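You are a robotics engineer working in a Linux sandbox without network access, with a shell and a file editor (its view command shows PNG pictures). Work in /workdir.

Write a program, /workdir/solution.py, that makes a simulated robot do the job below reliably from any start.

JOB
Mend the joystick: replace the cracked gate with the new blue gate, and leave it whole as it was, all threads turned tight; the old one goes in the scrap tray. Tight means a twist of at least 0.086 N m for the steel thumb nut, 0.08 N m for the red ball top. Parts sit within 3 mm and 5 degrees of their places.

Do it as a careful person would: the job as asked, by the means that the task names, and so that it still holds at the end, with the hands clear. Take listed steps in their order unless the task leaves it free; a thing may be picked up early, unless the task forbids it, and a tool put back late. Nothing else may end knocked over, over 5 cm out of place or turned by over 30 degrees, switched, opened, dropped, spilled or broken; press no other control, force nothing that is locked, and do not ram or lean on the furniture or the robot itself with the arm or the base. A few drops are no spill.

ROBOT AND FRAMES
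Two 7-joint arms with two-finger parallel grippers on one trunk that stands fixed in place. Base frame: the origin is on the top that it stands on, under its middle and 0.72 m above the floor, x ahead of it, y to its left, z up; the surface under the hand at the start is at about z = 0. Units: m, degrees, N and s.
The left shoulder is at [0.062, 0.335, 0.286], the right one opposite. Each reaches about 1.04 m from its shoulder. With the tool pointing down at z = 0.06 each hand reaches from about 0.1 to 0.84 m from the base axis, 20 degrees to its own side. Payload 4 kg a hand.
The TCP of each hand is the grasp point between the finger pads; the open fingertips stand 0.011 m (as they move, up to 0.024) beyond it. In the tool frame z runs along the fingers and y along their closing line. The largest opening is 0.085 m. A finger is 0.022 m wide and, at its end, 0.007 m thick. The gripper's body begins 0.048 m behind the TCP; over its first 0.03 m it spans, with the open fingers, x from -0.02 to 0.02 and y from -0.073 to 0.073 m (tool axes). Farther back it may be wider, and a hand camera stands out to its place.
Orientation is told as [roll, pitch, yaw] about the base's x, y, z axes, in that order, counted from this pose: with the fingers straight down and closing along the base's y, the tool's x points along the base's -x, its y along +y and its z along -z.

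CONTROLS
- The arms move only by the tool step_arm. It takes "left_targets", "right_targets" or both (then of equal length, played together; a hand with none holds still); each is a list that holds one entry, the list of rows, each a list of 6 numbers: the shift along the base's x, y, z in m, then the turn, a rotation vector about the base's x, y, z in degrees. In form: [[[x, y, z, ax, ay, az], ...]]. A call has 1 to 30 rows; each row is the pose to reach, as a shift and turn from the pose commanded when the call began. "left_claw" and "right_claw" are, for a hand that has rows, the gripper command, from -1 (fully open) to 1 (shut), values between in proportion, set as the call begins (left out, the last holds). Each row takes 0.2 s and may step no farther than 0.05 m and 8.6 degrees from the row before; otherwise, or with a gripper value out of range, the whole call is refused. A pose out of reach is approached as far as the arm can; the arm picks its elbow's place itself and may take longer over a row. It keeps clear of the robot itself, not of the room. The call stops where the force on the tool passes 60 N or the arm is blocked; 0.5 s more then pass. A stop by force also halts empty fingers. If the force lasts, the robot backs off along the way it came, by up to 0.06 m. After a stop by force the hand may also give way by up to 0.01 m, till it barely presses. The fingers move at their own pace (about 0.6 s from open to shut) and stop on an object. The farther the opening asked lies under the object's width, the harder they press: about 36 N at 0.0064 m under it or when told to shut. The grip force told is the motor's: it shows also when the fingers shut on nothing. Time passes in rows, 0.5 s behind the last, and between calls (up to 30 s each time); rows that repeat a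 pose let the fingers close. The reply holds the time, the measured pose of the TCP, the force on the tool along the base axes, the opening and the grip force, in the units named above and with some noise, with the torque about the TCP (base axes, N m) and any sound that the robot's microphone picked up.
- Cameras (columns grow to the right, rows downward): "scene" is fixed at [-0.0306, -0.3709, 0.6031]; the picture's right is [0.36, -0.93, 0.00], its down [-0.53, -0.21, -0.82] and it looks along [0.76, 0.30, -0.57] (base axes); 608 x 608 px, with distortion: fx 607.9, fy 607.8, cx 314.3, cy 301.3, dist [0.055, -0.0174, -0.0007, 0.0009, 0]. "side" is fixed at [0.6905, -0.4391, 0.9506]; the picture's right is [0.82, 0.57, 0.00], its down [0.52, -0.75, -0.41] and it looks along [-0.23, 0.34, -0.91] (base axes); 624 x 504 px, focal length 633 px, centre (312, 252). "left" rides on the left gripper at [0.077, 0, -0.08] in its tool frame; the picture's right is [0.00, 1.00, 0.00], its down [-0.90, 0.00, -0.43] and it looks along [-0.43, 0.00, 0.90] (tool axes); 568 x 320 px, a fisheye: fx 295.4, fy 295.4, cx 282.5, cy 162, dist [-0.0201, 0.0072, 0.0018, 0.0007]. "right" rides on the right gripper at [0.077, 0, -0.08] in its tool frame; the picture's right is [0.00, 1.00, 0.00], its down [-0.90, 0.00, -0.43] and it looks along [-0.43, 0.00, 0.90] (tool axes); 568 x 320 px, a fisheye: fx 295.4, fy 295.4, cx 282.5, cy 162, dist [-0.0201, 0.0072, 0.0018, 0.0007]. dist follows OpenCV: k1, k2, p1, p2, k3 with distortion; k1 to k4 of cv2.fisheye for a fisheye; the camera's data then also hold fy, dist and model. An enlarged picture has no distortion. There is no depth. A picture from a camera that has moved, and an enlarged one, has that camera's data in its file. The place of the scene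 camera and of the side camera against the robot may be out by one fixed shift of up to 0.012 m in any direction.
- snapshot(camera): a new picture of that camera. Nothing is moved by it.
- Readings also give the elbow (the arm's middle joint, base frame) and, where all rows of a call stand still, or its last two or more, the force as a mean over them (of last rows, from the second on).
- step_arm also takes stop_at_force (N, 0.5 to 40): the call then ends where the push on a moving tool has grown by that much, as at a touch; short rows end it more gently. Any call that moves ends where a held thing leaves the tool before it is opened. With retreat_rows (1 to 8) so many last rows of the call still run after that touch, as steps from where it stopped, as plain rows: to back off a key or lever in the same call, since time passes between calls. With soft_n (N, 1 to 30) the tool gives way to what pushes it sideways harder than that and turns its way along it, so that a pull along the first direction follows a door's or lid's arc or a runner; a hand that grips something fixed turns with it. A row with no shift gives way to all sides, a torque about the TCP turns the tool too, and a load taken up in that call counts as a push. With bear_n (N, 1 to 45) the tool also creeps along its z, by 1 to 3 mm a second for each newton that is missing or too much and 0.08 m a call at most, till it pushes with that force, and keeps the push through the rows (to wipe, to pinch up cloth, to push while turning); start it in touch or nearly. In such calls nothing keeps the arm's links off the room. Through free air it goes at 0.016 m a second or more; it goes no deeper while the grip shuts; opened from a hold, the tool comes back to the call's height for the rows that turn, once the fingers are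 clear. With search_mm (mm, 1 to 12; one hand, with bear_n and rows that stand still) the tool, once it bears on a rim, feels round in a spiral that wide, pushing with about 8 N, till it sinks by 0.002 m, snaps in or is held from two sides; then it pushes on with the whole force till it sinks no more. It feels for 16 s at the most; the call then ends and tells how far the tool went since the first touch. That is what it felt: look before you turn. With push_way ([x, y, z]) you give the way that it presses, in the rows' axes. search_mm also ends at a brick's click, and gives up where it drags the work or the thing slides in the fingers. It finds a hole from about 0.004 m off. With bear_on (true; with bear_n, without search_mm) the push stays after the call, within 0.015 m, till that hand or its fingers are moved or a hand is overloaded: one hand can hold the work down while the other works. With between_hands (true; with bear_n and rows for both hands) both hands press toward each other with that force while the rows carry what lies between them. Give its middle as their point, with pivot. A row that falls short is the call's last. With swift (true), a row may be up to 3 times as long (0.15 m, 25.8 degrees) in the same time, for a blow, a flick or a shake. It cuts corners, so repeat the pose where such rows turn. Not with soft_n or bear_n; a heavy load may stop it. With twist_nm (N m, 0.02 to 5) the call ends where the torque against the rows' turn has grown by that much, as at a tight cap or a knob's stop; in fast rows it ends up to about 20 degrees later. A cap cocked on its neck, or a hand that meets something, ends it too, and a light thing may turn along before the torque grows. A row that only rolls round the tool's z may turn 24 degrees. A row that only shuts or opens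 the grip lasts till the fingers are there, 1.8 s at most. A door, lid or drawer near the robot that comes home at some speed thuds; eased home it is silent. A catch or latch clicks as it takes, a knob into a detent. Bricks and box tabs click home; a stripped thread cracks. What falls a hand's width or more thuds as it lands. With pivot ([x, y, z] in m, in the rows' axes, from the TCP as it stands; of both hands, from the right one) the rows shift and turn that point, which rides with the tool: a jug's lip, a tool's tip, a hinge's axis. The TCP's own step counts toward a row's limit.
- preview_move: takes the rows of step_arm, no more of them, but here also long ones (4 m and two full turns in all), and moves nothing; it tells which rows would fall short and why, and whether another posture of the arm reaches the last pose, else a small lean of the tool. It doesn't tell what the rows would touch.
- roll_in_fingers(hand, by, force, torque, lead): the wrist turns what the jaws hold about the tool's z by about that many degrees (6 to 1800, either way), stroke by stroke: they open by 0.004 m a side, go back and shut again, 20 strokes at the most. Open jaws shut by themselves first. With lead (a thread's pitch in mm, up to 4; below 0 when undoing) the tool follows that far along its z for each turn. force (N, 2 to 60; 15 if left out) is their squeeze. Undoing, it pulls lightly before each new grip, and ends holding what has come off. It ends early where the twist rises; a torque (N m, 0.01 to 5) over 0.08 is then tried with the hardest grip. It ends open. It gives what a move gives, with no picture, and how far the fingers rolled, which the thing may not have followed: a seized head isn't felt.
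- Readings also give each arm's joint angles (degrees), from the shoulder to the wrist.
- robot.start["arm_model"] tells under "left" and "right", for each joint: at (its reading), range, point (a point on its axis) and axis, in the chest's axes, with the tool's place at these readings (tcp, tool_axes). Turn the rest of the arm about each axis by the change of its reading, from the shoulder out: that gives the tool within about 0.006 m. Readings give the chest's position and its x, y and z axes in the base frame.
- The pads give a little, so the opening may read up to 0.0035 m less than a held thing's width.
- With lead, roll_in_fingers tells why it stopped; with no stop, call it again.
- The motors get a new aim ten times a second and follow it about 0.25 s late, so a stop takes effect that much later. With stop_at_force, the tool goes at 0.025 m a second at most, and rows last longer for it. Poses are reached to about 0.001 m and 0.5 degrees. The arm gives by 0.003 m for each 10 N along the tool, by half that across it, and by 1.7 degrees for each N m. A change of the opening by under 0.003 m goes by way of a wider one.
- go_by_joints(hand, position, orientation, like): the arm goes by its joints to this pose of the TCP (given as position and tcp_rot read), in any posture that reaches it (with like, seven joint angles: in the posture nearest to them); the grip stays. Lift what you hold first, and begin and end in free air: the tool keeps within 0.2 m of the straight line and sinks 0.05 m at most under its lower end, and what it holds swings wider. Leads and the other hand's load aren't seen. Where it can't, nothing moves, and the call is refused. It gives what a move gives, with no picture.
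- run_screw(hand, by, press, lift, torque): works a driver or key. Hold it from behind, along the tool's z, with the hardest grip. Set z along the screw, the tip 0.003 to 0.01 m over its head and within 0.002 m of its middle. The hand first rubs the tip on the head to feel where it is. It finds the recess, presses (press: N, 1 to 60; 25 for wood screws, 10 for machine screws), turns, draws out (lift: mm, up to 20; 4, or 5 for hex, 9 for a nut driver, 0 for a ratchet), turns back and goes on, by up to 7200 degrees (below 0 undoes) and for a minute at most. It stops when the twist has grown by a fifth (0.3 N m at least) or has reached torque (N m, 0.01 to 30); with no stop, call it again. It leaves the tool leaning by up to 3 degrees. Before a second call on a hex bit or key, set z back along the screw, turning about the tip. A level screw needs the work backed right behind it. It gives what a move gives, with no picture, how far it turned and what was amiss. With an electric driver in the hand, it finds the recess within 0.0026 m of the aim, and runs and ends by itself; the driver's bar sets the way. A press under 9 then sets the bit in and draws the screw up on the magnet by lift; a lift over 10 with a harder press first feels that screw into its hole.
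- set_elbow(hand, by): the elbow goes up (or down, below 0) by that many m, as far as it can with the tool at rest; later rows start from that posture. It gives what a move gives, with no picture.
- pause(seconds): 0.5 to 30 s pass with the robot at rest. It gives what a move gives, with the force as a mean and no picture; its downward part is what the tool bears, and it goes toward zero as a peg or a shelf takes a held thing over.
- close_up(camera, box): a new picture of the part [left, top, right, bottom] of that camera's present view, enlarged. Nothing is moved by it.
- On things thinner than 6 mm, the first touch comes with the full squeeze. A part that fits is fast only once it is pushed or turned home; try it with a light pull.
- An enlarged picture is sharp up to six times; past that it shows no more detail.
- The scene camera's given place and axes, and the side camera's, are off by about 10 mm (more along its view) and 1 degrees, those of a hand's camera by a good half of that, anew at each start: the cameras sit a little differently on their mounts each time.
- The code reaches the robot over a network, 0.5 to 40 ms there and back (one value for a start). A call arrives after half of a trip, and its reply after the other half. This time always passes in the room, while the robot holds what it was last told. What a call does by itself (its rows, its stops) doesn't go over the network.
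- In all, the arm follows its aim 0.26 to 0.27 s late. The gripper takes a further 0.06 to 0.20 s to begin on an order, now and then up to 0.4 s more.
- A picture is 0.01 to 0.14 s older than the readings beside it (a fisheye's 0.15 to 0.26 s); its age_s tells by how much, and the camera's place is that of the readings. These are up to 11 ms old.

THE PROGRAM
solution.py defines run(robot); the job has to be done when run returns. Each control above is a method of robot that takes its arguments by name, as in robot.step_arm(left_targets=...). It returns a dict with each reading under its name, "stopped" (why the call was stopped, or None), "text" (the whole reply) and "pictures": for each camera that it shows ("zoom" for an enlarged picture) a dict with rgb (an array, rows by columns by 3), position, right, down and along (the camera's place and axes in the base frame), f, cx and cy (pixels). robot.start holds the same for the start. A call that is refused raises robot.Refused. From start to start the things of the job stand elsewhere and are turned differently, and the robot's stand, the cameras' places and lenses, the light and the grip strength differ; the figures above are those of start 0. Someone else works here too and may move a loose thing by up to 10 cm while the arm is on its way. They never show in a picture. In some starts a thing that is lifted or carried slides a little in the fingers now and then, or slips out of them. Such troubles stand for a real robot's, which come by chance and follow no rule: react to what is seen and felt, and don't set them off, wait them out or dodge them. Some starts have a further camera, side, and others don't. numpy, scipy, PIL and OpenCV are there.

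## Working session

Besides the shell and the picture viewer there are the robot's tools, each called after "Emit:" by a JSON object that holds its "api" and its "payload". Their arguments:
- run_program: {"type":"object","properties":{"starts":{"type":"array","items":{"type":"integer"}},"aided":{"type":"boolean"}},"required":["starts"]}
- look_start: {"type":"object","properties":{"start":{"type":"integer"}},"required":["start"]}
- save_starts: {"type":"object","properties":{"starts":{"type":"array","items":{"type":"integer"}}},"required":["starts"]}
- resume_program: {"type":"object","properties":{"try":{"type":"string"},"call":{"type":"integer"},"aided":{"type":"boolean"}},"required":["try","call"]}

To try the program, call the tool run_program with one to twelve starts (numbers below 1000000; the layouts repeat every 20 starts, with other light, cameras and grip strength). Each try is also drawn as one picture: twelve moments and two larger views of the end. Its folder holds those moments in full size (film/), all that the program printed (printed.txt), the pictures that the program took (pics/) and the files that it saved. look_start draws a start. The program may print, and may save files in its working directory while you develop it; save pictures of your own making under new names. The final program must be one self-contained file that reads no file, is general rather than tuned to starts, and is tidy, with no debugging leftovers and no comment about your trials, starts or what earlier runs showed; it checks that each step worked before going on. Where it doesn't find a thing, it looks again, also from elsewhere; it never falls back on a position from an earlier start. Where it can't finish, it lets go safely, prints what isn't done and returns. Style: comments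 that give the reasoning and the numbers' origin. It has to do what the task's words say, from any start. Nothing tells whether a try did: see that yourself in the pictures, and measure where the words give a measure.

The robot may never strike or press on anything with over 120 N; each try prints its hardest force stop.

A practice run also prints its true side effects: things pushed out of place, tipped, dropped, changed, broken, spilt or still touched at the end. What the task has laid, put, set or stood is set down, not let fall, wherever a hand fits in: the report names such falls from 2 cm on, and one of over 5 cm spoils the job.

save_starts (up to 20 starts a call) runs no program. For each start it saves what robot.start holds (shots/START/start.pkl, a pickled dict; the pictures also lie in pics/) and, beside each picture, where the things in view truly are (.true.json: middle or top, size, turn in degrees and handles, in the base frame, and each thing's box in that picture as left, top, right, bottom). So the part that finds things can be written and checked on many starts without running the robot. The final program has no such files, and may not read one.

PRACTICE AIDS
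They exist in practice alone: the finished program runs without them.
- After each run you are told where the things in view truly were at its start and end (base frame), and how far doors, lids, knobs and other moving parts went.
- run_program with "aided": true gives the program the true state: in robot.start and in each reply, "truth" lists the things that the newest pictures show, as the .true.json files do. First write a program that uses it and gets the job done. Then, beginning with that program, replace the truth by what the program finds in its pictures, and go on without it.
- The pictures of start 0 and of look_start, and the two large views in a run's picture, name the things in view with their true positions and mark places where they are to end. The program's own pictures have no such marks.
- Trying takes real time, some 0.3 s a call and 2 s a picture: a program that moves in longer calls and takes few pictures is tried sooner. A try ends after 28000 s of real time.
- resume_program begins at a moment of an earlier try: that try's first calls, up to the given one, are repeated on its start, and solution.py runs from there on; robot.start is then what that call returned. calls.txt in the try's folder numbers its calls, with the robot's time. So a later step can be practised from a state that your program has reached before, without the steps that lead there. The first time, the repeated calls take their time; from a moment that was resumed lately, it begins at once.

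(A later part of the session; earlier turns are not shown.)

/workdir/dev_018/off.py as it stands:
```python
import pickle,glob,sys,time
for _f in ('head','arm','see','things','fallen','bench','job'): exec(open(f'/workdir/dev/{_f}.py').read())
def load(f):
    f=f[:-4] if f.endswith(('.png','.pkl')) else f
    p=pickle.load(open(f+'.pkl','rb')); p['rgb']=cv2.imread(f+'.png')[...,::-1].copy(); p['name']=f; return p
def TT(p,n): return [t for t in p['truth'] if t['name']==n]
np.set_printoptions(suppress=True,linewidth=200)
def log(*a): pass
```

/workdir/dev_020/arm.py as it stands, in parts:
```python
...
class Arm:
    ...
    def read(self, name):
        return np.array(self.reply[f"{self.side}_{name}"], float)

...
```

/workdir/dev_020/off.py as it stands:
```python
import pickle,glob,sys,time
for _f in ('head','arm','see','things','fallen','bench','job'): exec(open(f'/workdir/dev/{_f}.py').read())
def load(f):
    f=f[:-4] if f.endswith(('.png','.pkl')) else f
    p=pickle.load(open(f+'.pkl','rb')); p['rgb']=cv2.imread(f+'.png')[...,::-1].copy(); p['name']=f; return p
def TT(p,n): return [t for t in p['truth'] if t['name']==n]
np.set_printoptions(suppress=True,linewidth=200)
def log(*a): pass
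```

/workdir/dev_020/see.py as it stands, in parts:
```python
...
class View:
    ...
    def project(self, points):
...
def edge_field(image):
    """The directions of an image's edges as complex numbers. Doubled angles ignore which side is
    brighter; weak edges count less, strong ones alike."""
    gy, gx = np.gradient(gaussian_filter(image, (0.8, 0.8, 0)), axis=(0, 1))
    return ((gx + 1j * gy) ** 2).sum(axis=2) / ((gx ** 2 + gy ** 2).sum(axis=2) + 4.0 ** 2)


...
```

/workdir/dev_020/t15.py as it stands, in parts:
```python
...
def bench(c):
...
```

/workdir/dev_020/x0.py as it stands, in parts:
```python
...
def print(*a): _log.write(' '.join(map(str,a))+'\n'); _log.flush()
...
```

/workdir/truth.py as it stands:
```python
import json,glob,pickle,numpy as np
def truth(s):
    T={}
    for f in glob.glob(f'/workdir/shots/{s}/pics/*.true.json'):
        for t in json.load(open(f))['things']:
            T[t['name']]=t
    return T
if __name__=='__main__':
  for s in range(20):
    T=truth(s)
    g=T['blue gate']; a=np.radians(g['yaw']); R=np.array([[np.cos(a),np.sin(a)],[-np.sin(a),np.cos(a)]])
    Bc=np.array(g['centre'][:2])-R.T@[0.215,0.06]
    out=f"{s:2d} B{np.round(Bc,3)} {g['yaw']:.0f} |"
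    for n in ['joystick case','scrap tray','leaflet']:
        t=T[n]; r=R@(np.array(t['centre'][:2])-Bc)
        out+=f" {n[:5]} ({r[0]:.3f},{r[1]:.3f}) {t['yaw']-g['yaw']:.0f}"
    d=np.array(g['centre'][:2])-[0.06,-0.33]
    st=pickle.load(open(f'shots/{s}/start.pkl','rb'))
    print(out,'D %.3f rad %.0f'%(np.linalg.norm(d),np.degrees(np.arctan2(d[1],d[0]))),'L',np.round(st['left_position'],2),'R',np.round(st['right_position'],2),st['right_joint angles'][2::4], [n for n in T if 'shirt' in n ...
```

View /workdir/runs/020_start212/p087_measure_grasp_ball.png

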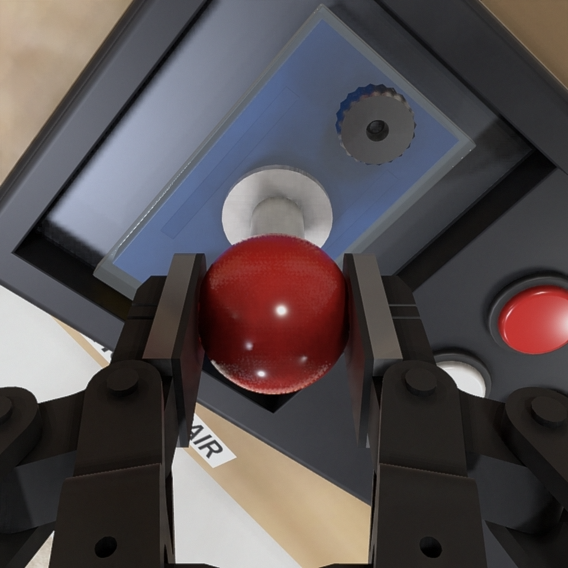

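```bash
cd /workdir && cat dev/t14.py dev/t15.py; cat mont.py | head -30; ls runs/020_start208/p06[0-4]*png runs/020_start210/p0{49,50,51}*png runs/020_start211/p0{66,67,68,69}*png runs/020_start214/p01[2-5]*png
```

```text
# collect fallen-part sightings from runs into dev/falls.pkl
import sys,re,glob,pickle,ast,numpy as np
N={'ball':'red ball','dust':'white dust','first':'steel','second':'steel','gate':'clear','cracked':'cracked','blue':'blue'}
out=[]
for d in sorted(sum((glob.glob(p) for p in sys.argv[1:]),[])):
    T={}; pics=[]; last={}
    for l in open(d+'/log.txt'):
        if l.startswith('        true'):
            k=l.split('[')[0].strip()[5:]; r=l.split(k)[1].strip(); c=ast.literal_eval(r[:r.index(']')+1]); y,t=r[r.index(']')+1:].split()
            T[k]=(np.array(c),None if y=='None' else float(y),None if t=='None' else float(t))
        if l.startswith('  pic'): pics.append(d+'/'+l.split()[1])
        if l.startswith('FALLEN'):
            name=l[7:l.index('[')].strip(); pt=np.array([float(x) for x in l[l.index('[')+1:l.index(']')].split()])/1000
            key=N[name.split()[0]]; k=min((k for k in T if k.startswith(key)),key=lambda k:np.linalg.norm((T[k][0]-pt)[:2]))
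            if np.linalg.norm((T[k][0]-pt)[:2])<0.03 and all('close_views' in p for p in pics[-3:]):
                sig=(name,tuple(np.round(T[k][0],3)),T[k][2])
                last[sig]=last.get(sig,0)+1
                if last[sig]<=2: out.append(dict(run=d,name=name,key=k,point=pt,pics=pics[-3:],T=dict(T)))
pickle.dump(out,open('dev/falls.pkl','wb')); print(len(out))
__name__='x'; exec(open('dev/t9.py').read())
def log(*a):
    if a[0]=='BORE': print('    ',*a)
import os; SAY=float(os.environ.get('SAY',3)); SZ=float(os.environ.get('SZ',0.75))
D=pickle.load(open('dev/falls.pkl','rb'))
def bench(c):
    P=[load(f) for f in c['pics']]; views=[View(p,p['mount']) for p in P]; T=c['T']
    j=layout(int(c['run'].split('start')[1])%20); j.set_case(P[0]['case'])
    part=[p for p in j.parts if p.name==c['name']][0]
    steel=[k for k in T if k.startswith('steel') and k!=c['key']]
    for p in j.parts:
        if p is part: p.on_stack=False; p.astray=True; p.at=c['point'].copy(); continue
        key={'ball':'red ball','dust':'white dust','gate':'clear','cracked':'cracked','blue':'blue'}.get(p.name.split()[0])
        k=steel.pop() if key is None and steel else next((k for k in T if key and k.startswith(key)),None)
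        if k: p.lay(T[k][0]-up(p.size[2]/2),T[k][1] or 0); p.on_stack=j.is_seated(p)
    return j,part,views
sel=sys.argv[1] if len(sys.argv)>1 else 'brp'
for i,c in enumerate(D):
    k=c['name'].split()[0]
    if ('b' if k=='ball' else 'r' if k in('dust','first','second') else 'p') not in sel and str(i) not in sel.split(','): continue
    j,part,views=bench(c); tc,ty,tilt=c['T'][c['key']]
    t0=time.time(); res=fallen_poses(part,views,c['point'],partial(j.could_hold,part)); t1=time.time()
    mid=lambda at,r: at+r.apply(part.middle)
    print(i,c['run'][-3:],k,'true t%d z%.0f'%(tilt,tc[2]*1000),'%.1fs'%(t1-t0),'|'.join(f" {s:.2f} z{mid(m,r)[2]*1000:.1f} e{np.linalg.norm(mid(m,r)-tc)*1000:.1f} t{np.degrees(np.arccos(r.apply(up(1))[2])):.0f} {j.could_lie(part,m,r):d} " for s,m,r in res[:4]))
    res=[r for r in res if j.could_lie(part,*r[1:])]
    if res:
        part.lay_as_seen(views,*res[0][1:],j.floor(part,res[0][1])); t0=time.time()
        g=j.usual_grips(part); pin=None if g else j.open_pinch(part)
        print('      case',np.round(local(j.case,part.at+part.rot.apply(part.middle))*1000),'z%.1f'%((part.at+part.rot.apply(part.middle))[2]*1000),'tilt %.0f'%np.degrees(np.arccos(part.rot.apply(up(1))[2])),'seated',j.is_seated(part),'usual',len(g),'pinch',pin and (np.round(pin[1]).tolist(),round(pin[2]),pin[3]),'' if g or pin else ('drag',j.way_out(part)),'%.1fs'%(time.time()-t0))
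import cv2,numpy as np,sys,glob
# mont.py out cols size files...
out,cols,size=sys.argv[1],int(sys.argv[2]),int(sys.argv[3])
ims=[]
for f in sys.argv[4:]:
    im=cv2.imread(f); s=size/max(im.shape[:2]); im=cv2.resize(im,None,fx=s,fy=s,interpolation=cv2.INTER_AREA if s<1 else cv2.INTER_CUBIC)
    cv2.putText(im,f.split('/')[-1][:-4],(4,14),0,0.5,(0,255,255),1); ims.append(im)
rows=[]
for i in range(0,len(ims),cols):
    r=ims[i:i+cols]; H=max(x.shape[0] for x in r)
    row=np.zeros((H,size*cols,3),np.uint8)
    for j,x in enumerate(r): row[:x.shape[0],j*size:j*size+x.shape[1]]=x
    rows.append(row)
cv2.imwrite(out,np.vstack(rows))
runs/020_start208/p060_close_views_.png
runs/020_start208/p061_close_views_.png
runs/020_start208/p062_close_views_.png
runs/020_start208/p063_close_views_.png
runs/020_start208/p064_close_views_.png
runs/020_start210/p049_close_views_.png
runs/020_start210/p050_close_views_.png
runs/020_start210/p051_close_views_.png
runs/020_start211/p066_close_views_.png
runs/020_start211/p067_close_views_.png
runs/020_start211/p068_close_views_.png
runs/020_start211/p069_surveys_.png
runs/020_start214/p012_close_views_.png
runs/020_start214/p013_close_views_.png
runs/020_start214/p014_close_views_.png
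runs/020_start214/p015_surveys_.png
```

```bash
cd /workdir && python3 mont.py /tmp/m.png 3 500 runs/020_start208/p059*png runs/020_start208/p060*png runs/020_start208/p061*png runs/020_start210/p049*png runs/020_start210/p050*png runs/020_start210/p051*png && python3 mont.py /tmp/m2.png 2 850 runs/020_start211/p069_surveys_.png runs/020_start211/p001*png runs/020_start214/p015_surveys_.png runs/020_start214/p001*png; cat dev/t9.py | head -40; grep -A12 '"leaflet"' start0/pics/000_scene.true.json 2>/dev/null | head -30; ls shots | head -3
```

```text
exec(open('dev/off.py').read())
sys.path.insert(0,'.'); from truth import truth
class R: start=pickle.load(open('shots/0/start.pkl','rb'))
def layout(s):
    T=truth(s); j=Job(R); k=T['joystick case']; j.set_case(np.array([*place([*k['centre'][:2],k['yaw']],[-0.068,0,0])[:2],k['yaw']]))
    g=T['blue gate']; j.new_gate.lay([*g['centre'][:2],0.015],g['yaw']); j.board.lay(place([*g['centre'][:2],g['yaw']],[-0.215,-0.06,0]),g['yaw'])
    t=T['scrap tray']; j.tray.lay([*t['centre'][:2],0.007],t['yaw']); return j
if __name__=='__main__':
  for s in range(20):
    j=layout(s); t0=time.time(); g=j.usual_grips(j.new_gate)
    out=f'{s:2d} blue {[w[2] for w in g]} far {not can_come_down_on(j.new_gate.at,[0]):d} vp {len(j.viewpoints(j.new_gate.at))} {len(j.viewpoints(j.tray.at))}'
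    def sd(spot,yaw): j.held.lay(spot,yaw); j.held.astray=False; j.held=None
    j.set_down=sd
    for p in (j.ball,j.sleeve,*j.nuts,j.cover,j.new_gate):
        p.on_stack=False; p.astray=True; j.held=p; j.arm.load=p.width; j.grasp=np.array([0,0,-p.hold-tip_length(p.width),0,0])
        try:
            j.put_aside(p); b=local(j.board.pose,p.at)*1000; g=j.usual_grips(p)
            out+=f' | {j.room(p,p.at[None],p.yaw)[0]*1000:3.0f} {b[0]:4.0f} {b[1]:4.0f} {p.yaw-j.board.yaw:3.0f} c{local(j.case,p.at)[0]*1000:4.0f} g{len(g)} v{len(j.viewpoints(p.at))}'
        except Unfinished as e: out+=' | none'
    print(out,'%.1fs'%(time.time()-t0))
0
1
10
```

View /tmp/m.png

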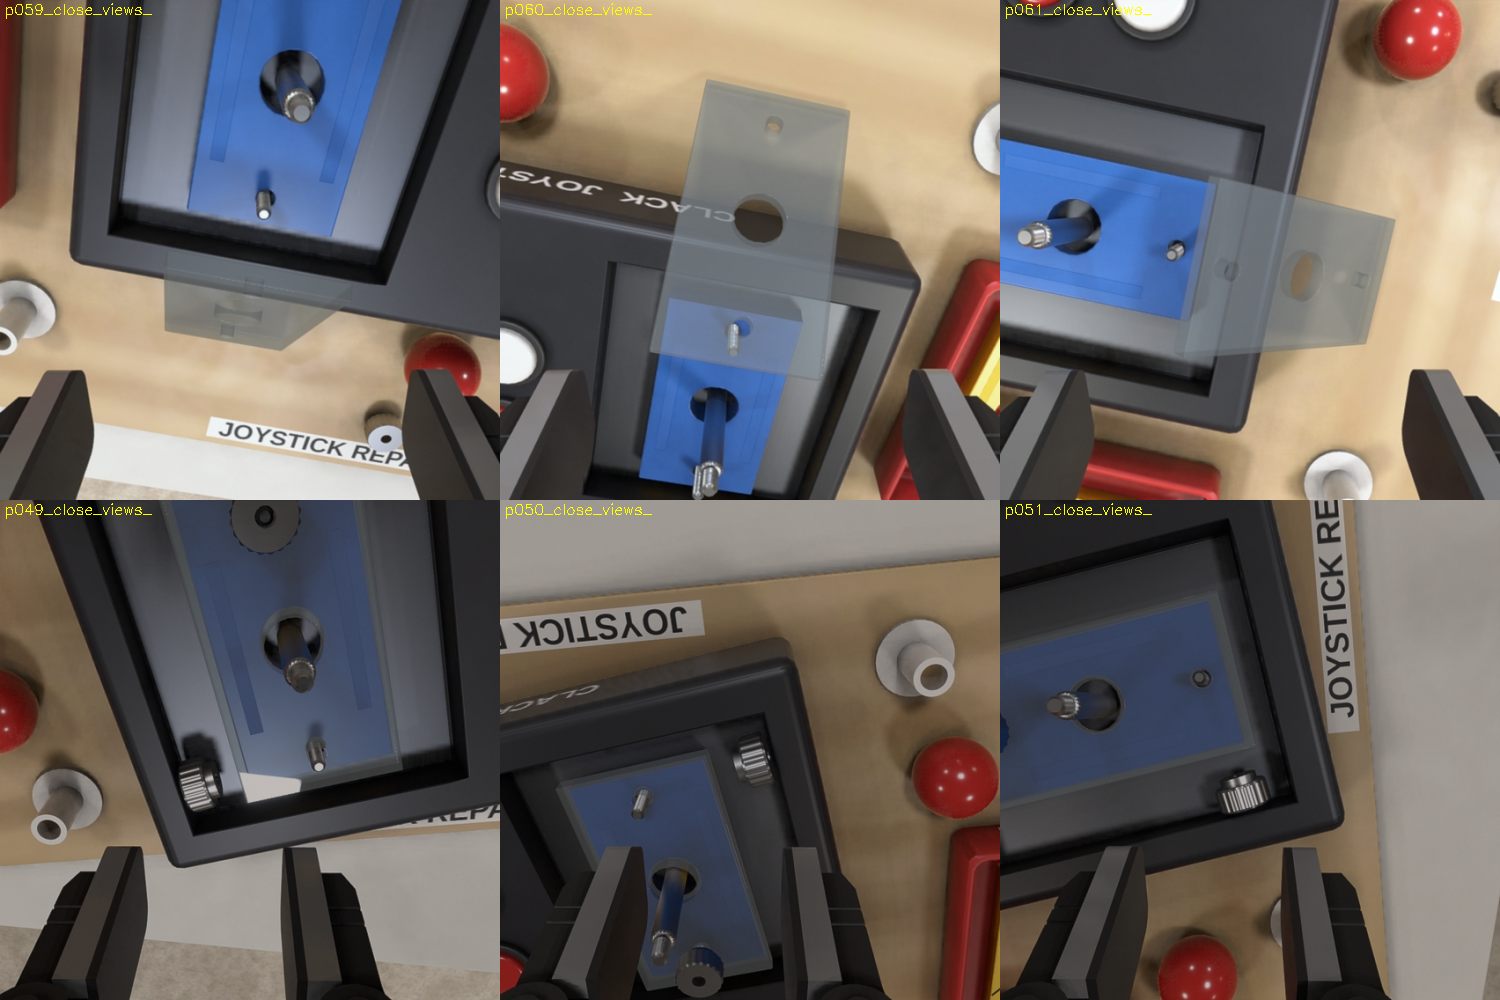

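View /tmp/m2.png

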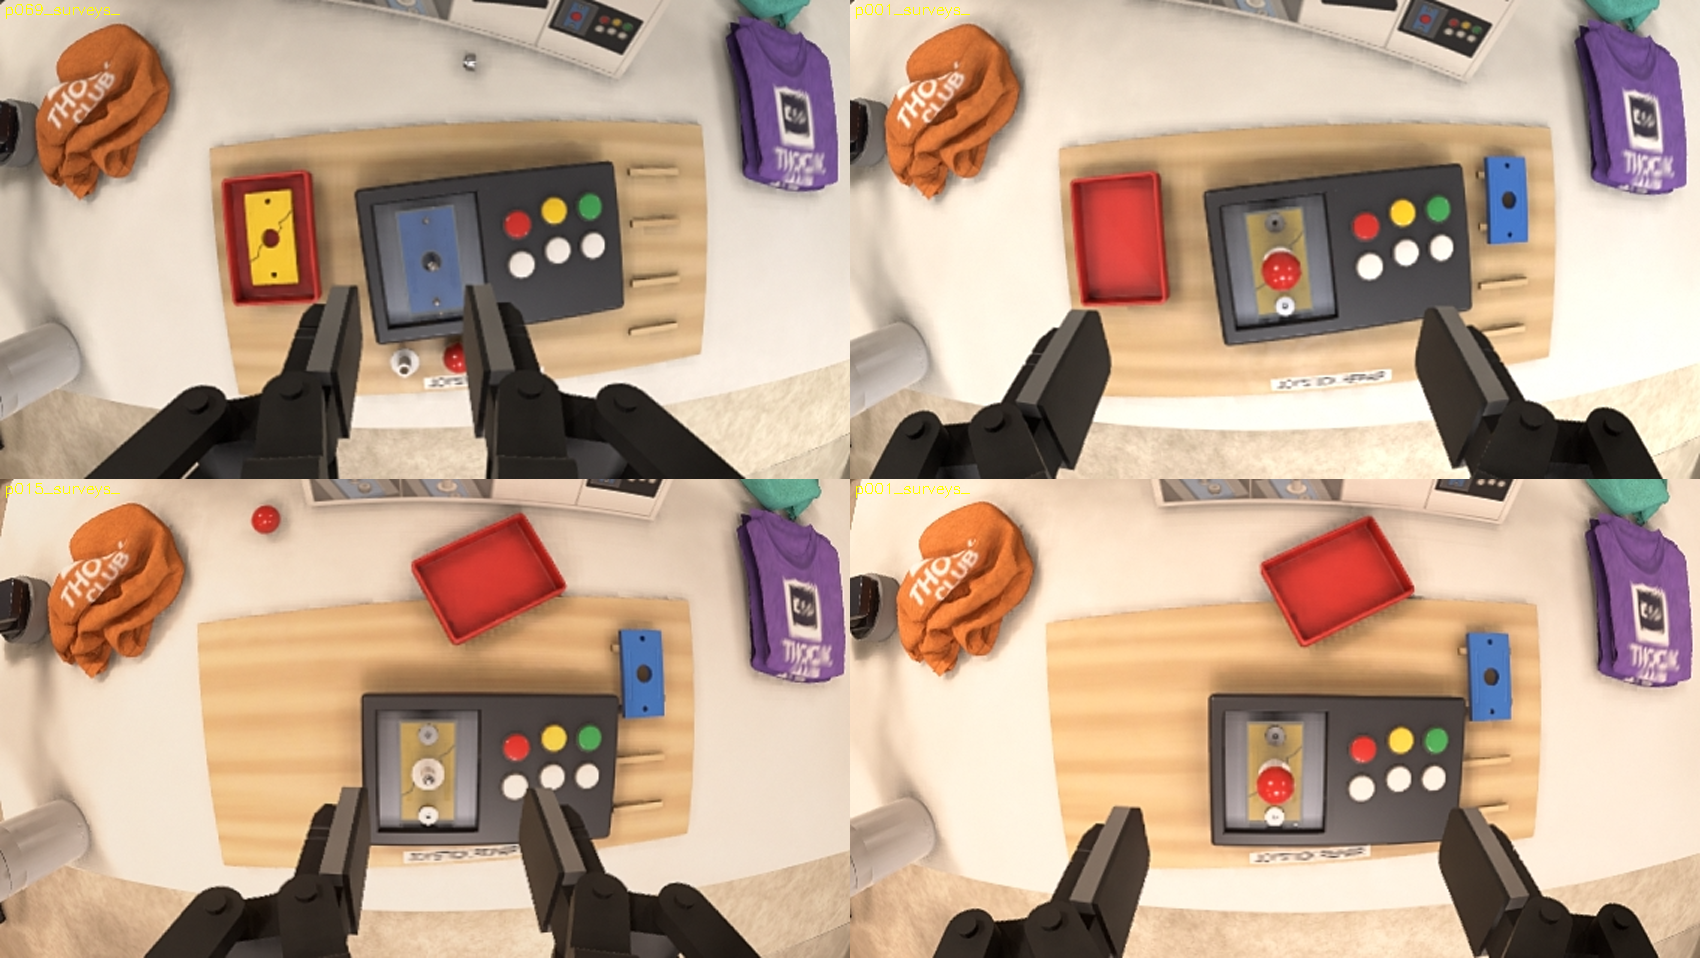

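```bash
cd /workdir && export OMP_NUM_THREADS=1 && cat dev/off.py && python3 dev/t14.py 'runs/018_*' 'runs/020_*' && python3 - <<'P'
import pickle,numpy as np
D=pickle.load(open('dev/falls.pkl','rb'))
for i,c in enumerate(D):
    if '020' in c['run'][:9]: print(i,c['run'][-3:],c['name'],c['T'][c['key']],c['pics'][-1][-22:])
P
python3 -c "
import json
for t in json.load(open('shots/0/pics/000_scene.true.json')):
    if 'leaflet' in t['name']: print(t)"
```

```text
import pickle,glob,sys,time
for _f in ('head','arm','see','things','fallen','bench','job'): exec(open(f'/workdir/dev/{_f}.py').read())
def load(f):
    f=f[:-4] if f.endswith(('.png','.pkl')) else f
    p=pickle.load(open(f+'.pkl','rb')); p['rgb']=cv2.imread(f+'.png')[...,::-1].copy(); p['name']=f; return p
def TT(p,n): return [t for t in p['truth'] if t['name']==n]
np.set_printoptions(suppress=True,linewidth=200)
def log(*a): pass
97
39 208 first thumb nut (array([ 0.615, -0.28 ,  0.013]), 50.0, 0.0) t208/p018_close_views_
40 208 cracked gate (array([ 0.403, -0.154,  0.027]), -91.0, 13.0) t208/p034_close_views_
41 208 cracked gate (array([ 0.372, -0.292,  0.012]), 179.0, 0.0) t208/p037_close_views_
42 208 blue gate (array([ 0.548, -0.151,  0.042]), 1.0, 0.0) t208/p050_close_views_
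43 208 gate cover (array([ 0.549, -0.239,  0.047]), 0.0, 45.0) t208/p061_close_views_
44 208 gate cover (array([ 0.549, -0.239,  0.047]), 0.0, 45.0) t208/p113_close_views_
45 209 ball top (array([ 0.682, -0.279,  0.023]), -11.0, 0.0) t209/p014_close_views_
46 209 ball top (array([ 0.745, -0.285,  0.023]), -18.0, 0.0) t209/p021_close_views_
47 209 dust sleeve (array([ 0.65 , -0.248,  0.065]), -1.0, 0.0) t209/p028_close_views_
48 209 second thumb nut (array([ 0.72 , -0.33 ,  0.013]), 20.0, 0.0) t209/p037_close_views_
49 209 cracked gate (array([ 0.433, -0.161,  0.028]), -92.0, 13.0) t209/p048_close_views_
50 209 cracked gate (array([ 0.401, -0.291,  0.012]), 179.0, 0.0) t209/p051_close_views_
51 209 gate cover (array([ 0.583, -0.319,  0.01 ]), -1.0, 0.0) t209/p067_close_views_
52 209 first thumb nut (array([ 0.665, -0.25 ,  0.057]), 19.0, 0.0) t209/p083_close_views_
53 209 dust sleeve (array([ 0.597, -0.185,  0.064]), 57.0, 103.0) t209/p094_close_views_
54 209 dust sleeve (array([ 0.676, -0.3  ,  0.021]), 132.0, 0.0) t209/p097_close_views_
55 209 ball top (array([ 0.486, -0.28 ,  0.023]), -12.0, 0.0) t209/p107_close_views_
56 210 first thumb nut (array([ 0.598, -0.272,  0.047]), 114.0, 90.0) t210/p051_close_views_
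57 210 first thumb nut (array([ 0.598, -0.272,  0.047]), 114.0, 90.0) t210/p055_close_views_
58 210 first thumb nut (array([ 0.609, -0.178,  0.059]), 8.0, 0.0) t210/p077_close_views_
59 210 first thumb nut (array([ 0.609, -0.178,  0.059]), 8.0, 0.0) t210/p121_close_views_
60 211 ball top (array([ 0.625, -0.225,  0.081]), 61.0, 0.0) t211/p014_close_views_
61 211 dust sleeve (array([ 0.616, -0.187,  0.067]), 5.0, 0.0) t211/p021_close_views_
62 211 first thumb nut (array([ 0.702, -0.289,  0.013]), 31.0, 0.0) t211/p029_close_views_
63 211 second thumb nut (array([ 0.593, -0.071,  0.013]), -158.0, 0.0) t211/p036_close_views_
64 211 gate cover (array([ 0.499, -0.309,  0.01 ]), -44.0, 0.0) t211/p043_close_views_
65 211 second thumb nut (array([0.661, 0.025, 0.01 ]), 83.0, 90.0) t211/p077_close_views_
66 211 second thumb nut (array([0.661, 0.025, 0.01 ]), 83.0, 90.0) t211/p114_close_views_
67 212 dust sleeve (array([ 0.54 , -0.296,  0.018]), -73.0, 107.0) t212/p019_close_views_
68 212 dust sleeve (array([ 0.604, -0.045,  0.021]), 26.0, 0.0) t212/p022_close_views_
69 212 gate cover (array([ 0.55 , -0.1  ,  0.036]), -153.0, 30.0) t212/p033_close_views_
70 212 gate cover (array([ 0.519, -0.064,  0.01 ]), 99.0, 0.0) t212/p036_close_views_
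71 212 cracked gate (array([ 0.53 , -0.183,  0.056]), 77.0, 0.0) t212/p045_close_views_
72 212 second thumb nut (array([ 0.565, -0.181,  0.059]), 81.0, 0.0) t212/p066_close_views_
73 212 ball top (array([ 0.599, -0.198,  0.099]), 41.0, 0.0) t212/p091_close_views_
74 212 ball top (array([ 0.599, -0.198,  0.099]), 65.0, 0.0) t212/p101_close_views_
75 212 ball top (array([ 0.598, -0.197,  0.099]), 87.0, 0.0) t212/p110_close_views_
76 213 dust sleeve (array([ 0.596, -0.261,  0.065]), 3.0, 0.0) t213/p016_close_views_
77 213 second thumb nut (array([ 0.546, -0.084,  0.013]), -129.0, 0.0) t213/p025_close_views_
78 213 gate cover (array([ 0.457, -0.264,  0.034]), -56.0, 24.0) t213/p032_close_views_
79 213 gate cover (array([ 0.457, -0.264,  0.034]), -56.0, 24.0) t213/p036_close_views_
80 213 gate cover (array([ 0.434, -0.296,  0.01 ]), 3.0, 0.0) t213/p043_close_views_
81 213 blue gate (array([ 0.672, -0.167,  0.062]), -13.0, 0.0) t213/p064_close_views_
82 213 second thumb nut (array([ 0.545, -0.079,  0.013]), -115.0, 0.0) t213/p079_close_views_
83 213 ball top (array([ 0.603, -0.292,  0.023]), -161.0, 157.0) t213/p105_close_views_
84 213 ball top (array([ 0.59 , -0.302,  0.024]), 24.0, 81.0) t213/p108_close_views_
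85 213 ball top (array([ 0.593, -0.308,  0.023]), 25.0, 0.0) t213/p111_close_views_
86 215 second thumb nut (array([ 0.512, -0.246,  0.013]), 70.0, 0.0) t215/p020_close_views_
87 215 second thumb nut (array([ 0.445, -0.31 ,  0.013]), 138.0, 0.0) t215/p023_close_views_
88 215 blue gate (array([ 0.842, -0.108,  0.033]), -46.0, 35.0) t215/p039_close_views_
89 215 blue gate (array([ 0.842, -0.108,  0.033]), -46.0, 35.0) t215/p043_close_views_
90 215 blue gate (array([ 0.844, -0.112,  0.02 ]), -30.0, 0.0) t215/p046_close_views_
91 215 blue gate (array([ 0.85 , -0.111,  0.02 ]), -44.0, 0.0) t215/p049_close_views_
92 215 gate cover (array([ 0.6  , -0.204,  0.05 ]), 11.0, 0.0) t215/p062_close_views_
93 215 gate cover (array([ 0.6  , -0.204,  0.05 ]), 11.0, 0.0) t215/p066_close_views_
94 215 first thumb nut (array([ 0.626, -0.259,  0.06 ]), 44.0, 78.0) t215/p092_close_views_
95 215 first thumb nut (array([ 0.421, -0.262,  0.013]), 170.0, 0.0) t215/p095_close_views_
96 215 dust sleeve (array([ 0.514, -0.299,  0.021]), 6.0, 0.0) t215/p106_close_views_Traceback (most recent call last):
  File "<string>", line 4, in <module>
    if 'leaflet' in t['name']: print(t)
                    ~^^^^^^^^
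TypeError: string indices must be integers, not 'str'
```

```bash
cd /workdir && export OMP_NUM_THREADS=1 && (python3 dev/t15.py p > /tmp/p0.txt 2>&1 &) ; python3 dev/t15.py r > /tmp/r0.txt 2>&1; sleep 20; grep -v "^      case" /tmp/p0.txt | cut -c1-170; python3 -c "
from truth import truth
print(truth(0)['leaflet'])"
```

```text
Still running in the background as job /tmp/bash_jobs.1000/5a46e0b8b94a (pid 7680).
```

```bash
cd /workdir && grep -v "true t0 " /tmp/r0.txt | grep -A1 "true t" | grep -v "^--" | cut -c1-170
```

```text
(no output)
```

```bash
sleep 5; cd /workdir; grep -v "^      case" /tmp/p0.txt | cut -c1-170; cat /tmp/r0.txt | wc -l; ps aux | grep t15 | head
```

```text
1 200 gate true t0 z54 18.8s  0.70 z54.3 e0.6 t0 1 | 0.61 z51.6 e2.5 t4 0 | 0.59 z52.7 e1.4 t3 1 | 0.40 z91.9 e42.9 t57 0 
2 200 gate true t0 z10 19.4s  0.76 z10.4 e0.4 t1 1 | 0.75 z10.5 e0.5 t0 1 | 0.74 z9.1 e1.0 t4 0 | 0.73 z5.3 e4.7 t1 0 
3 200 cracked true t17 z50 16.0s  0.86 z50.6 e0.7 t19 1 | 0.86 z50.6 e0.7 t18 1 | 0.86 z50.6 e0.7 t18 1 | 0.86 z50.6 e0.7 t18 1 
4 200 cracked true t17 z50 16.1s  0.86 z50.5 e0.6 t19 1 | 0.86 z50.6 e0.7 t18 1 | 0.86 z50.6 e0.7 t18 1 | 0.86 z50.8 e0.9 t18 1 
12 202 gate true t52 z32 20.0s  0.57 z32.2 e0.4 t53 1 | 0.44 z4.8 e55.4 t73 0 | 0.41 z75.1 e75.0 t73 1 | 0.39 z38.6 e55.2 t71 1 
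13 202 gate true t50 z31 19.3s  0.44 z57.1 e77.5 t76 0 | 0.39 z6.9 e60.2 t85 0 | 0.37 z36.9 e70.6 t78 1 | 0.36 z64.0 e61.4 t61 0 
14 202 gate true t50 z31 18.7s  0.39 z38.0 e69.8 t77 1 | 0.36 z72.4 e74.8 t80 1 | 0.33 z77.7 e73.3 t61 0 | 0.32 z25.6 e76.1 t89 0 
18 203 gate true t0 z10 18.9s  0.81 z10.3 e0.6 t1 1 | 0.81 z10.3 e0.6 t1 1 | 0.78 z7.3 e2.8 t5 0 | 0.78 z7.4 e2.6 t4 0 
33 207 gate true t0 z10 18.2s  0.78 z10.3 e0.4 t1 1 | 0.78 z10.4 e0.4 t0 1 | 0.72 z8.6 e1.7 t2 1 | 0.41 z24.5 e76.9 t91 0 
34 207 blue true t0 z20 13.7s  0.89 z20.2 e0.5 t0 1 | 0.89 z20.0 e0.5 t1 1 | 0.89 z20.1 e0.5 t1 1 | 0.89 z19.7 e0.8 t2 1 
35 207 gate true t0 z10 18.8s  0.78 z10.6 e0.6 t1 1 | 0.77 z10.6 e0.6 t1 1 | 0.77 z10.5 e0.5 t2 1 | 0.49 z-2.2 e79.6 t67 0 
40 208 cracked true t13 z27 16.0s  0.86 z27.8 e1.0 t13 1 | 0.86 z27.8 e1.0 t13 1 | 0.86 z27.9 e1.1 t13 1 | 0.85 z27.6 e1.0 t13 1 
41 208 cracked true t0 z12 16.2s  0.87 z13.0 e1.1 t1 1 | 0.87 z13.0 e1.1 t1 1 | 0.87 z13.0 e1.2 t1 1 | 0.87 z13.0 e1.1 t1 1 
42 208 blue true t0 z42 17.1s  0.82 z42.9 e1.2 t2 1 | 0.81 z42.9 e1.3 t1 1 | 0.81 z43.0 e1.4 t1 1 | 0.81 z42.7 e1.2 t2 1 
43 208 gate true t45 z47 19.2s  0.63 z47.6 e0.9 t45 1 | 0.44 z35.4 e31.6 t67 0 | 0.41 z83.5 e62.8 t67 0 | 0.40 z95.7 e78.0 t67 1 
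44 208 gate true t45 z47 19.0s  0.39 z86.3 e60.8 t72 0 | 0.40 z30.1 e84.1 t48 0 | 0.38 z20.9 e32.1 t69 0 | 0.36 z-5.1 e77.0 t91 0 
49 209 cracked true t13 z28 12.8s  0.90 z28.6 e0.6 t14 1 | 0.89 z28.5 e0.5 t14 1 | 0.89 z28.7 e0.7 t14 1 | 0.89 z28.6 e0.6 t14 1 
50 209 cracked true t0 z12 15.0s  0.85 z13.3 e1.4 t2 1 | 0.84 z13.7 e1.7 t2 1 | 0.84 z13.5 e1.6 t2 1 | 0.82 z13.5 e1.5 t3 1 
51 209 gate true t0 z10 16.2s  0.76 z10.9 e1.2 t3 1 | 0.76 z10.9 e1.2 t3 1 | 0.75 z10.9 e1.3 t3 1 | 0.74 z10.9 e1.2 t2 1 
64 211 gate true t0 z10 20.1s  0.76 z10.6 e0.8 t1 1 | 0.77 z10.5 e0.6 t0 1 | 0.76 z10.4 e0.6 t1 1 | 0.76 z10.5 e0.7 t1 1 
69 212 gate true t30 z36 20.1s  0.61 z37.7 e1.8 t31 1 | 0.61 z37.7 e1.8 t31 1 | 0.41 z65.1 e51.7 t51 0 | 0.41 z78.5 e76.3 t80 0 
70 212 gate true t0 z10 18.5s  0.80 z11.1 e1.3 t0 1 | 0.80 z11.0 e1.3 t1 1 | 0.79 z11.0 e1.3 t1 1 | 0.45 z25.1 e56.8 t94 0 
71 212 cracked true t0 z56 16.0s  0.90 z56.7 e0.9 t1 1 | 0.89 z56.7 e0.9 t2 1 | 0.89 z56.7 e0.9 t1 1 | 0.89 z56.6 e0.9 t1 1 
78 213 gate true t24 z34 16.3s  0.68 z34.6 e1.0 t24 1 | 0.57 z34.1 e0.8 t27 1 | 0.38 z21.8 e48.1 t90 0 | 0.35 z52.9 e62.5 t81 0 
79 213 gate true t24 z34 15.4s  0.69 z34.8 e1.2 t24 1 | 0.46 z-4.1 e70.1 t78 0 | 0.42 z-2.0 e75.8 t51 0 | 0.37 z72.3 e65.6 t78 1 
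80 213 gate true t0 z10 18.2s  0.80 z10.9 e1.0 t1 1 | 0.80 z11.0 e1.0 t1 1 | 0.80 z10.8 e0.9 t1 1 | 0.79 z10.9 e0.9 t1 1 
81 213 blue true t0 z62 13.1s  0.85 z62.2 e0.4 t1 1 | 0.85 z62.3 e0.5 t1 1 | 0.85 z62.2 e0.5 t1 1 | 0.85 z62.3 e0.5 t0 1 
88 215 blue true t35 z33 13.5s  0.84 z34.6 e1.7 t36 1 | 0.66 z33.1 e0.8 t31 1 | 0.46 z29.0 e4.2 t15 1 | 0.45 z29.3 e5.3 t31 0 
89 215 blue true t35 z33 11.7s  0.85 z34.5 e1.7 t35 1 | 0.85 z34.6 e1.7 t36 1 | 0.47 z29.2 e4.1 t15 1 | 0.45 z29.8 e5.1 t31 0 
90 215 blue true t0 z20 15.0s  0.80 z19.4 e0.9 t3 1 | 0.80 z20.1 e0.6 t2 1 | 0.80 z19.2 e1.1 t5 1 | 0.80 z19.9 e1.0 t5 1 
91 215 blue true t0 z20 13.5s  0.90 z21.2 e1.3 t1 1 | 0.90 z20.8 e0.9 t1 1 | 0.90 z20.6 e0.8 t1 1 | 0.90 z20.6 e0.8 t1 1 
92 215 gate true t0 z50 16.1s  0.63 z50.5 e0.6 t0 1 | 0.63 z46.6 e3.5 t5 0 | 0.62 z46.9 e3.1 t3 0 | 0.62 z47.7 e2.4 t2 0 
93 215 gate true t0 z50 16.0s  0.61 z48.2 e1.9 t4 0 | 0.60 z44.4 e5.6 t8 0 | 0.60 z47.4 e2.6 t6 0 | 0.60 z45.6 e4.4 t6 0 
2
agent     7725  0.0  0.0   4320  2664 ?        S    04:39   0:00 grep t15
```

```bash
sleep 100; cd /workdir; grep -v "true t0 " /tmp/r0.txt | grep -A1 "true t" | grep -v "^--" | cut -c1-170; cat /tmp/bash_jobs.1000/5a46e0b8b94a/stdout | tail -1
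```

```text
6 201 dust true t4 z66 13.7s  0.90 z66.7 e0.8 t4 1 | 0.90 z66.7 e0.8 t4 1 | 0.90 z66.7 e0.9 t4 1 | 0.89 z66.7 e0.8 t4 1 
      case [ 35. -67.] z64.0 tilt 0 seated False usual 11 pinch None  0.1s
7 201 second true t90 z47 17.4s  0.63 z49.0 e3.9 t93 1 | 0.55 z46.3 e1.7 t96 1 | 0.52 z43.0 e5.2 t86 0 | 0.42 z48.5 e1.5 t146 1 
      case [-32.  28.] z49.0 tilt 93 seated False usual 0 pinch ([-167.0, 0.0, 0.0], -93, 0.0197)  0.7s
8 201 second true t90 z47 18.2s  0.62 z47.6 e1.1 t91 1 | 0.58 z36.3 e12.0 t89 0 | 0.53 z37.2 e11.3 t80 0 | 0.42 z33.2 e17.0 t110 0 
      case [-36.  29.] z47.6 tilt 91 seated False usual 0 pinch ([-167.0, 0.0, 0.0], 91, 0.0197)  0.7s
9 201 second true t90 z47 17.3s  0.52 z47.0 e0.6 t94 1 | 0.46 z46.5 e2.1 t82 1 | 0.40 z48.7 e2.5 t163 1 | 0.38 z47.9 e2.7 t162 1 
      case [-40.  30.] z47.0 tilt 94 seated False usual 0 pinch ([-167.0, 0.0, 0.0], 0, np.float64(0.023))  4.4s
10 201 second true t90 z47 18.5s  0.49 z45.8 e1.8 t97 1 | 0.45 z45.7 e2.6 t83 1 | 0.51 z46.9 e50.2 t4 0 | 0.40 z48.4 e2.4 t162 1 
      case [-39.  29.] z45.8 tilt 97 seated False usual 0 pinch ([-167.0, 0.0, 0.0], 0, np.float64(0.023))  6.1s
16 203 second true t26 z58 17.7s  0.75 z58.5 e0.6 t21 1 | 0.75 z58.3 e0.5 t21 1 | 0.74 z58.4 e0.5 t23 1 | 0.40 z61.0 e3.1 t156 1 
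      case [19. 57.] z58.5 tilt 21 seated False usual 0 pinch ([-85.0, 0.0, 0.0], 21, 0.0197)  0.3s
21 203 dust true t33 z73 13.7s  0.86 z72.9 e0.4 t33 1 | 0.86 z72.8 e0.4 t33 1 | 0.85 z72.9 e0.4 t33 1 | 0.56 z51.7 e24.9 t150 0 
      case [21. 31.] z72.9 tilt 33 seated False usual 0 pinch ([-25.0, 0.0, 0.0], -33, 0.0152)  0.2s
27 205 second true t70 z21 14.9s  0.54 z22.2 e1.5 t70 1 | 0.46 z21.0 e66.3 t124 0 | 0.46 z21.0 e66.2 t125 0 | 0.43 z25.8 e5.2 t155 1 
      case [-116.  -67.] z22.2 tilt 70 seated False usual 0 pinch None ('drag', array([-0.00881303, -0.00472552,  0.        ])) 13.1s
28 205 second true t59 z21 16.5s  0.48 z21.0 e0.2 t63 1 | 0.47 z20.3 e0.8 t64 1 | 0.42 z51.6 e70.4 t90 0 | 0.34 z25.5 e11.9 t116 1 
      case [-122.  -67.] z21.0 tilt 63 seated False usual 0 pinch None ('drag', array([-0.00526955, -0.00849893,  0.        ])) 11.5s
29 205 second true t51 z21 15.9s  0.48 z21.2 e0.3 t55 1 | 0.41 z20.7 e0.5 t50 1 | 0.34 z21.8 e13.2 t110 1 | 0.37 z20.0 e1.7 t171 1 
      case [-124.  -67.] z21.2 tilt 55 seated False usual 0 pinch None ('drag', array([-0.00526955, -0.00849893,  0.        ])) 11.0s
30 205 second true t51 z21 16.2s  0.48 z21.2 e0.4 t56 1 | 0.45 z21.5 e0.5 t50 1 | 0.42 z20.9 e67.4 t102 0 | 0.41 z18.7 e3.2 t28 1 
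      case [-124.  -67.] z21.2 tilt 56 seated False usual 0 pinch None ('drag', array([-0.00527408, -0.00849612,  0.        ])) 14.0s
37 207 first true t90 z47 17.5s  0.74 z58.9 e41.8 t2 0 | 0.73 z58.9 e42.0 t6 0 | 0.50 z46.0 e2.5 t82 1 | 0.49 z46.5 e1.4 t84 1 
      case [-40.  32.] z46.0 tilt 82 seated False usual 0 pinch ([-9.0, 0.0, 0.0], 0, np.float64(0.015))  5.4s
38 207 first true t90 z47 18.1s  0.83 z58.9 e41.9 t3 0 | 0.83 z58.9 e42.1 t5 0 | 0.50 z46.1 e1.3 t86 1 | 0.45 z46.9 e3.9 t93 1 
      case [-40.  34.] z46.1 tilt 86 seated False usual 0 pinch ([-9.0, 0.0, 0.0], 0, np.float64(0.014))  3.4s
53 209 dust true t103 z64 12.9s  0.76 z64.4 e0.4 t103 1 | 0.75 z64.3 e0.4 t103 1 | 0.41 z66.9 e4.1 t68 0 | 0.33 z44.0 e53.3 t81 0 
      case [ 15. -15.] z64.4 tilt 103 seated False usual 0 pinch ([127.0, 0.0, 0.0], 103, 0.032)  0.3s
56 210 first true t90 z47 12.7s  0.51 z44.8 e5.6 t99 1 | 0.44 z48.6 e2.2 t175 1 | 0.43 z48.4 e2.0 t171 1 | 0.42 z48.4 e2.1 t178 1 
      case [-48. -47.] z44.8 tilt 99 seated False usual 0 pinch None ('drag', None) 12.1s
57 210 first true t90 z47 15.5s  0.55 z44.4 e5.5 t95 1 | 0.41 z4.2 e76.0 t132 0 | 0.40 z3.7 e76.0 t131 0 | 0.42 z46.3 e3.6 t161 1 
      case [-47. -47.] z44.4 tilt 95 seated False usual 0 pinch None ('drag', None) 12.9s
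65 211 second true t90 z10 11.3s  0.39 z28.1 e20.1 t171 0 | 0.30 z48.5 e41.5 t38 0 | 0.27 z30.9 e24.2 t155 0 | 0.32 z50.0 e42.6 t24 0 
      case [ 47. 187.] z96.1 tilt 86 seated False usual 0 pinch ([-98.0, 30.0, 0.0], 30, np.float64(0.013))  1.4s
66 211 second true t90 z10 11.3s  0.36 z41.2 e33.8 t110 0 | 0.41 z48.0 e40.6 t23 0 | 0.31 z93.0 e88.0 t159 0 | 0.39 z53.5 e46.3 t22 0 
      case [119. 150.] z7.7 tilt 39 seated False usual 0 pinch ([-91.0, 30.0, 0.0], 30, np.float64(0.023))  3.0s
67 212 dust true t107 z18 12.3s  0.77 z19.5 e1.6 t106 1 | 0.77 z19.6 e1.7 t107 1 | 0.45 z18.0 e5.5 t80 0 | 0.45 z18.1 e5.6 t81 0 
      case [-99. -58.] z19.5 tilt 106 seated False usual 0 pinch ([-17.0, -25.0, 0.0], 81, 0.0152)  0.1s
```

```bash
cd /workdir && export OMP_NUM_THREADS=1 && cat > dev/t18.py <<'P'
import sys; sys.argv=['x','none']; exec(open('dev/t15.py').read())
rows=[]
for i in (56,8,37,94):
    c=D[i]; j,part,views=bench(c); tc,ty,tilt=c['T'][c['key']]
    fields = [edge_field(1.5 * cv2.GaussianBlur(view.rgb, (0, 0), 0.8)) for view in views]
    ims=[]
    for v,f in zip(views,fields):
        u=v.project(tc); x,y=int(u[0])-55,int(u[1])-55
        im=cv2.resize((255*(v.rgb[y:y+110,x:x+110]/255)**0.6).astype(np.uint8),None,fx=2.7,fy=2.7,interpolation=cv2.INTER_CUBIC)
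        hsv=np.dstack([(np.angle(f)/np.pi*90+90),np.full(f.shape,255),abs(f)*255]).astype(np.uint8)[y:y+110,x:x+110]
        ims+=[im,cv2.resize(cv2.cvtColor(hsv,cv2.COLOR_HSV2RGB),None,fx=2.7,fy=2.7)]
    rows.append(np.hstack(ims))
cv2.imwrite('/tmp/m.png',np.vstack(rows)[...,::-1])
P
python3 dev/t18.py
```

```text
(no output)
```

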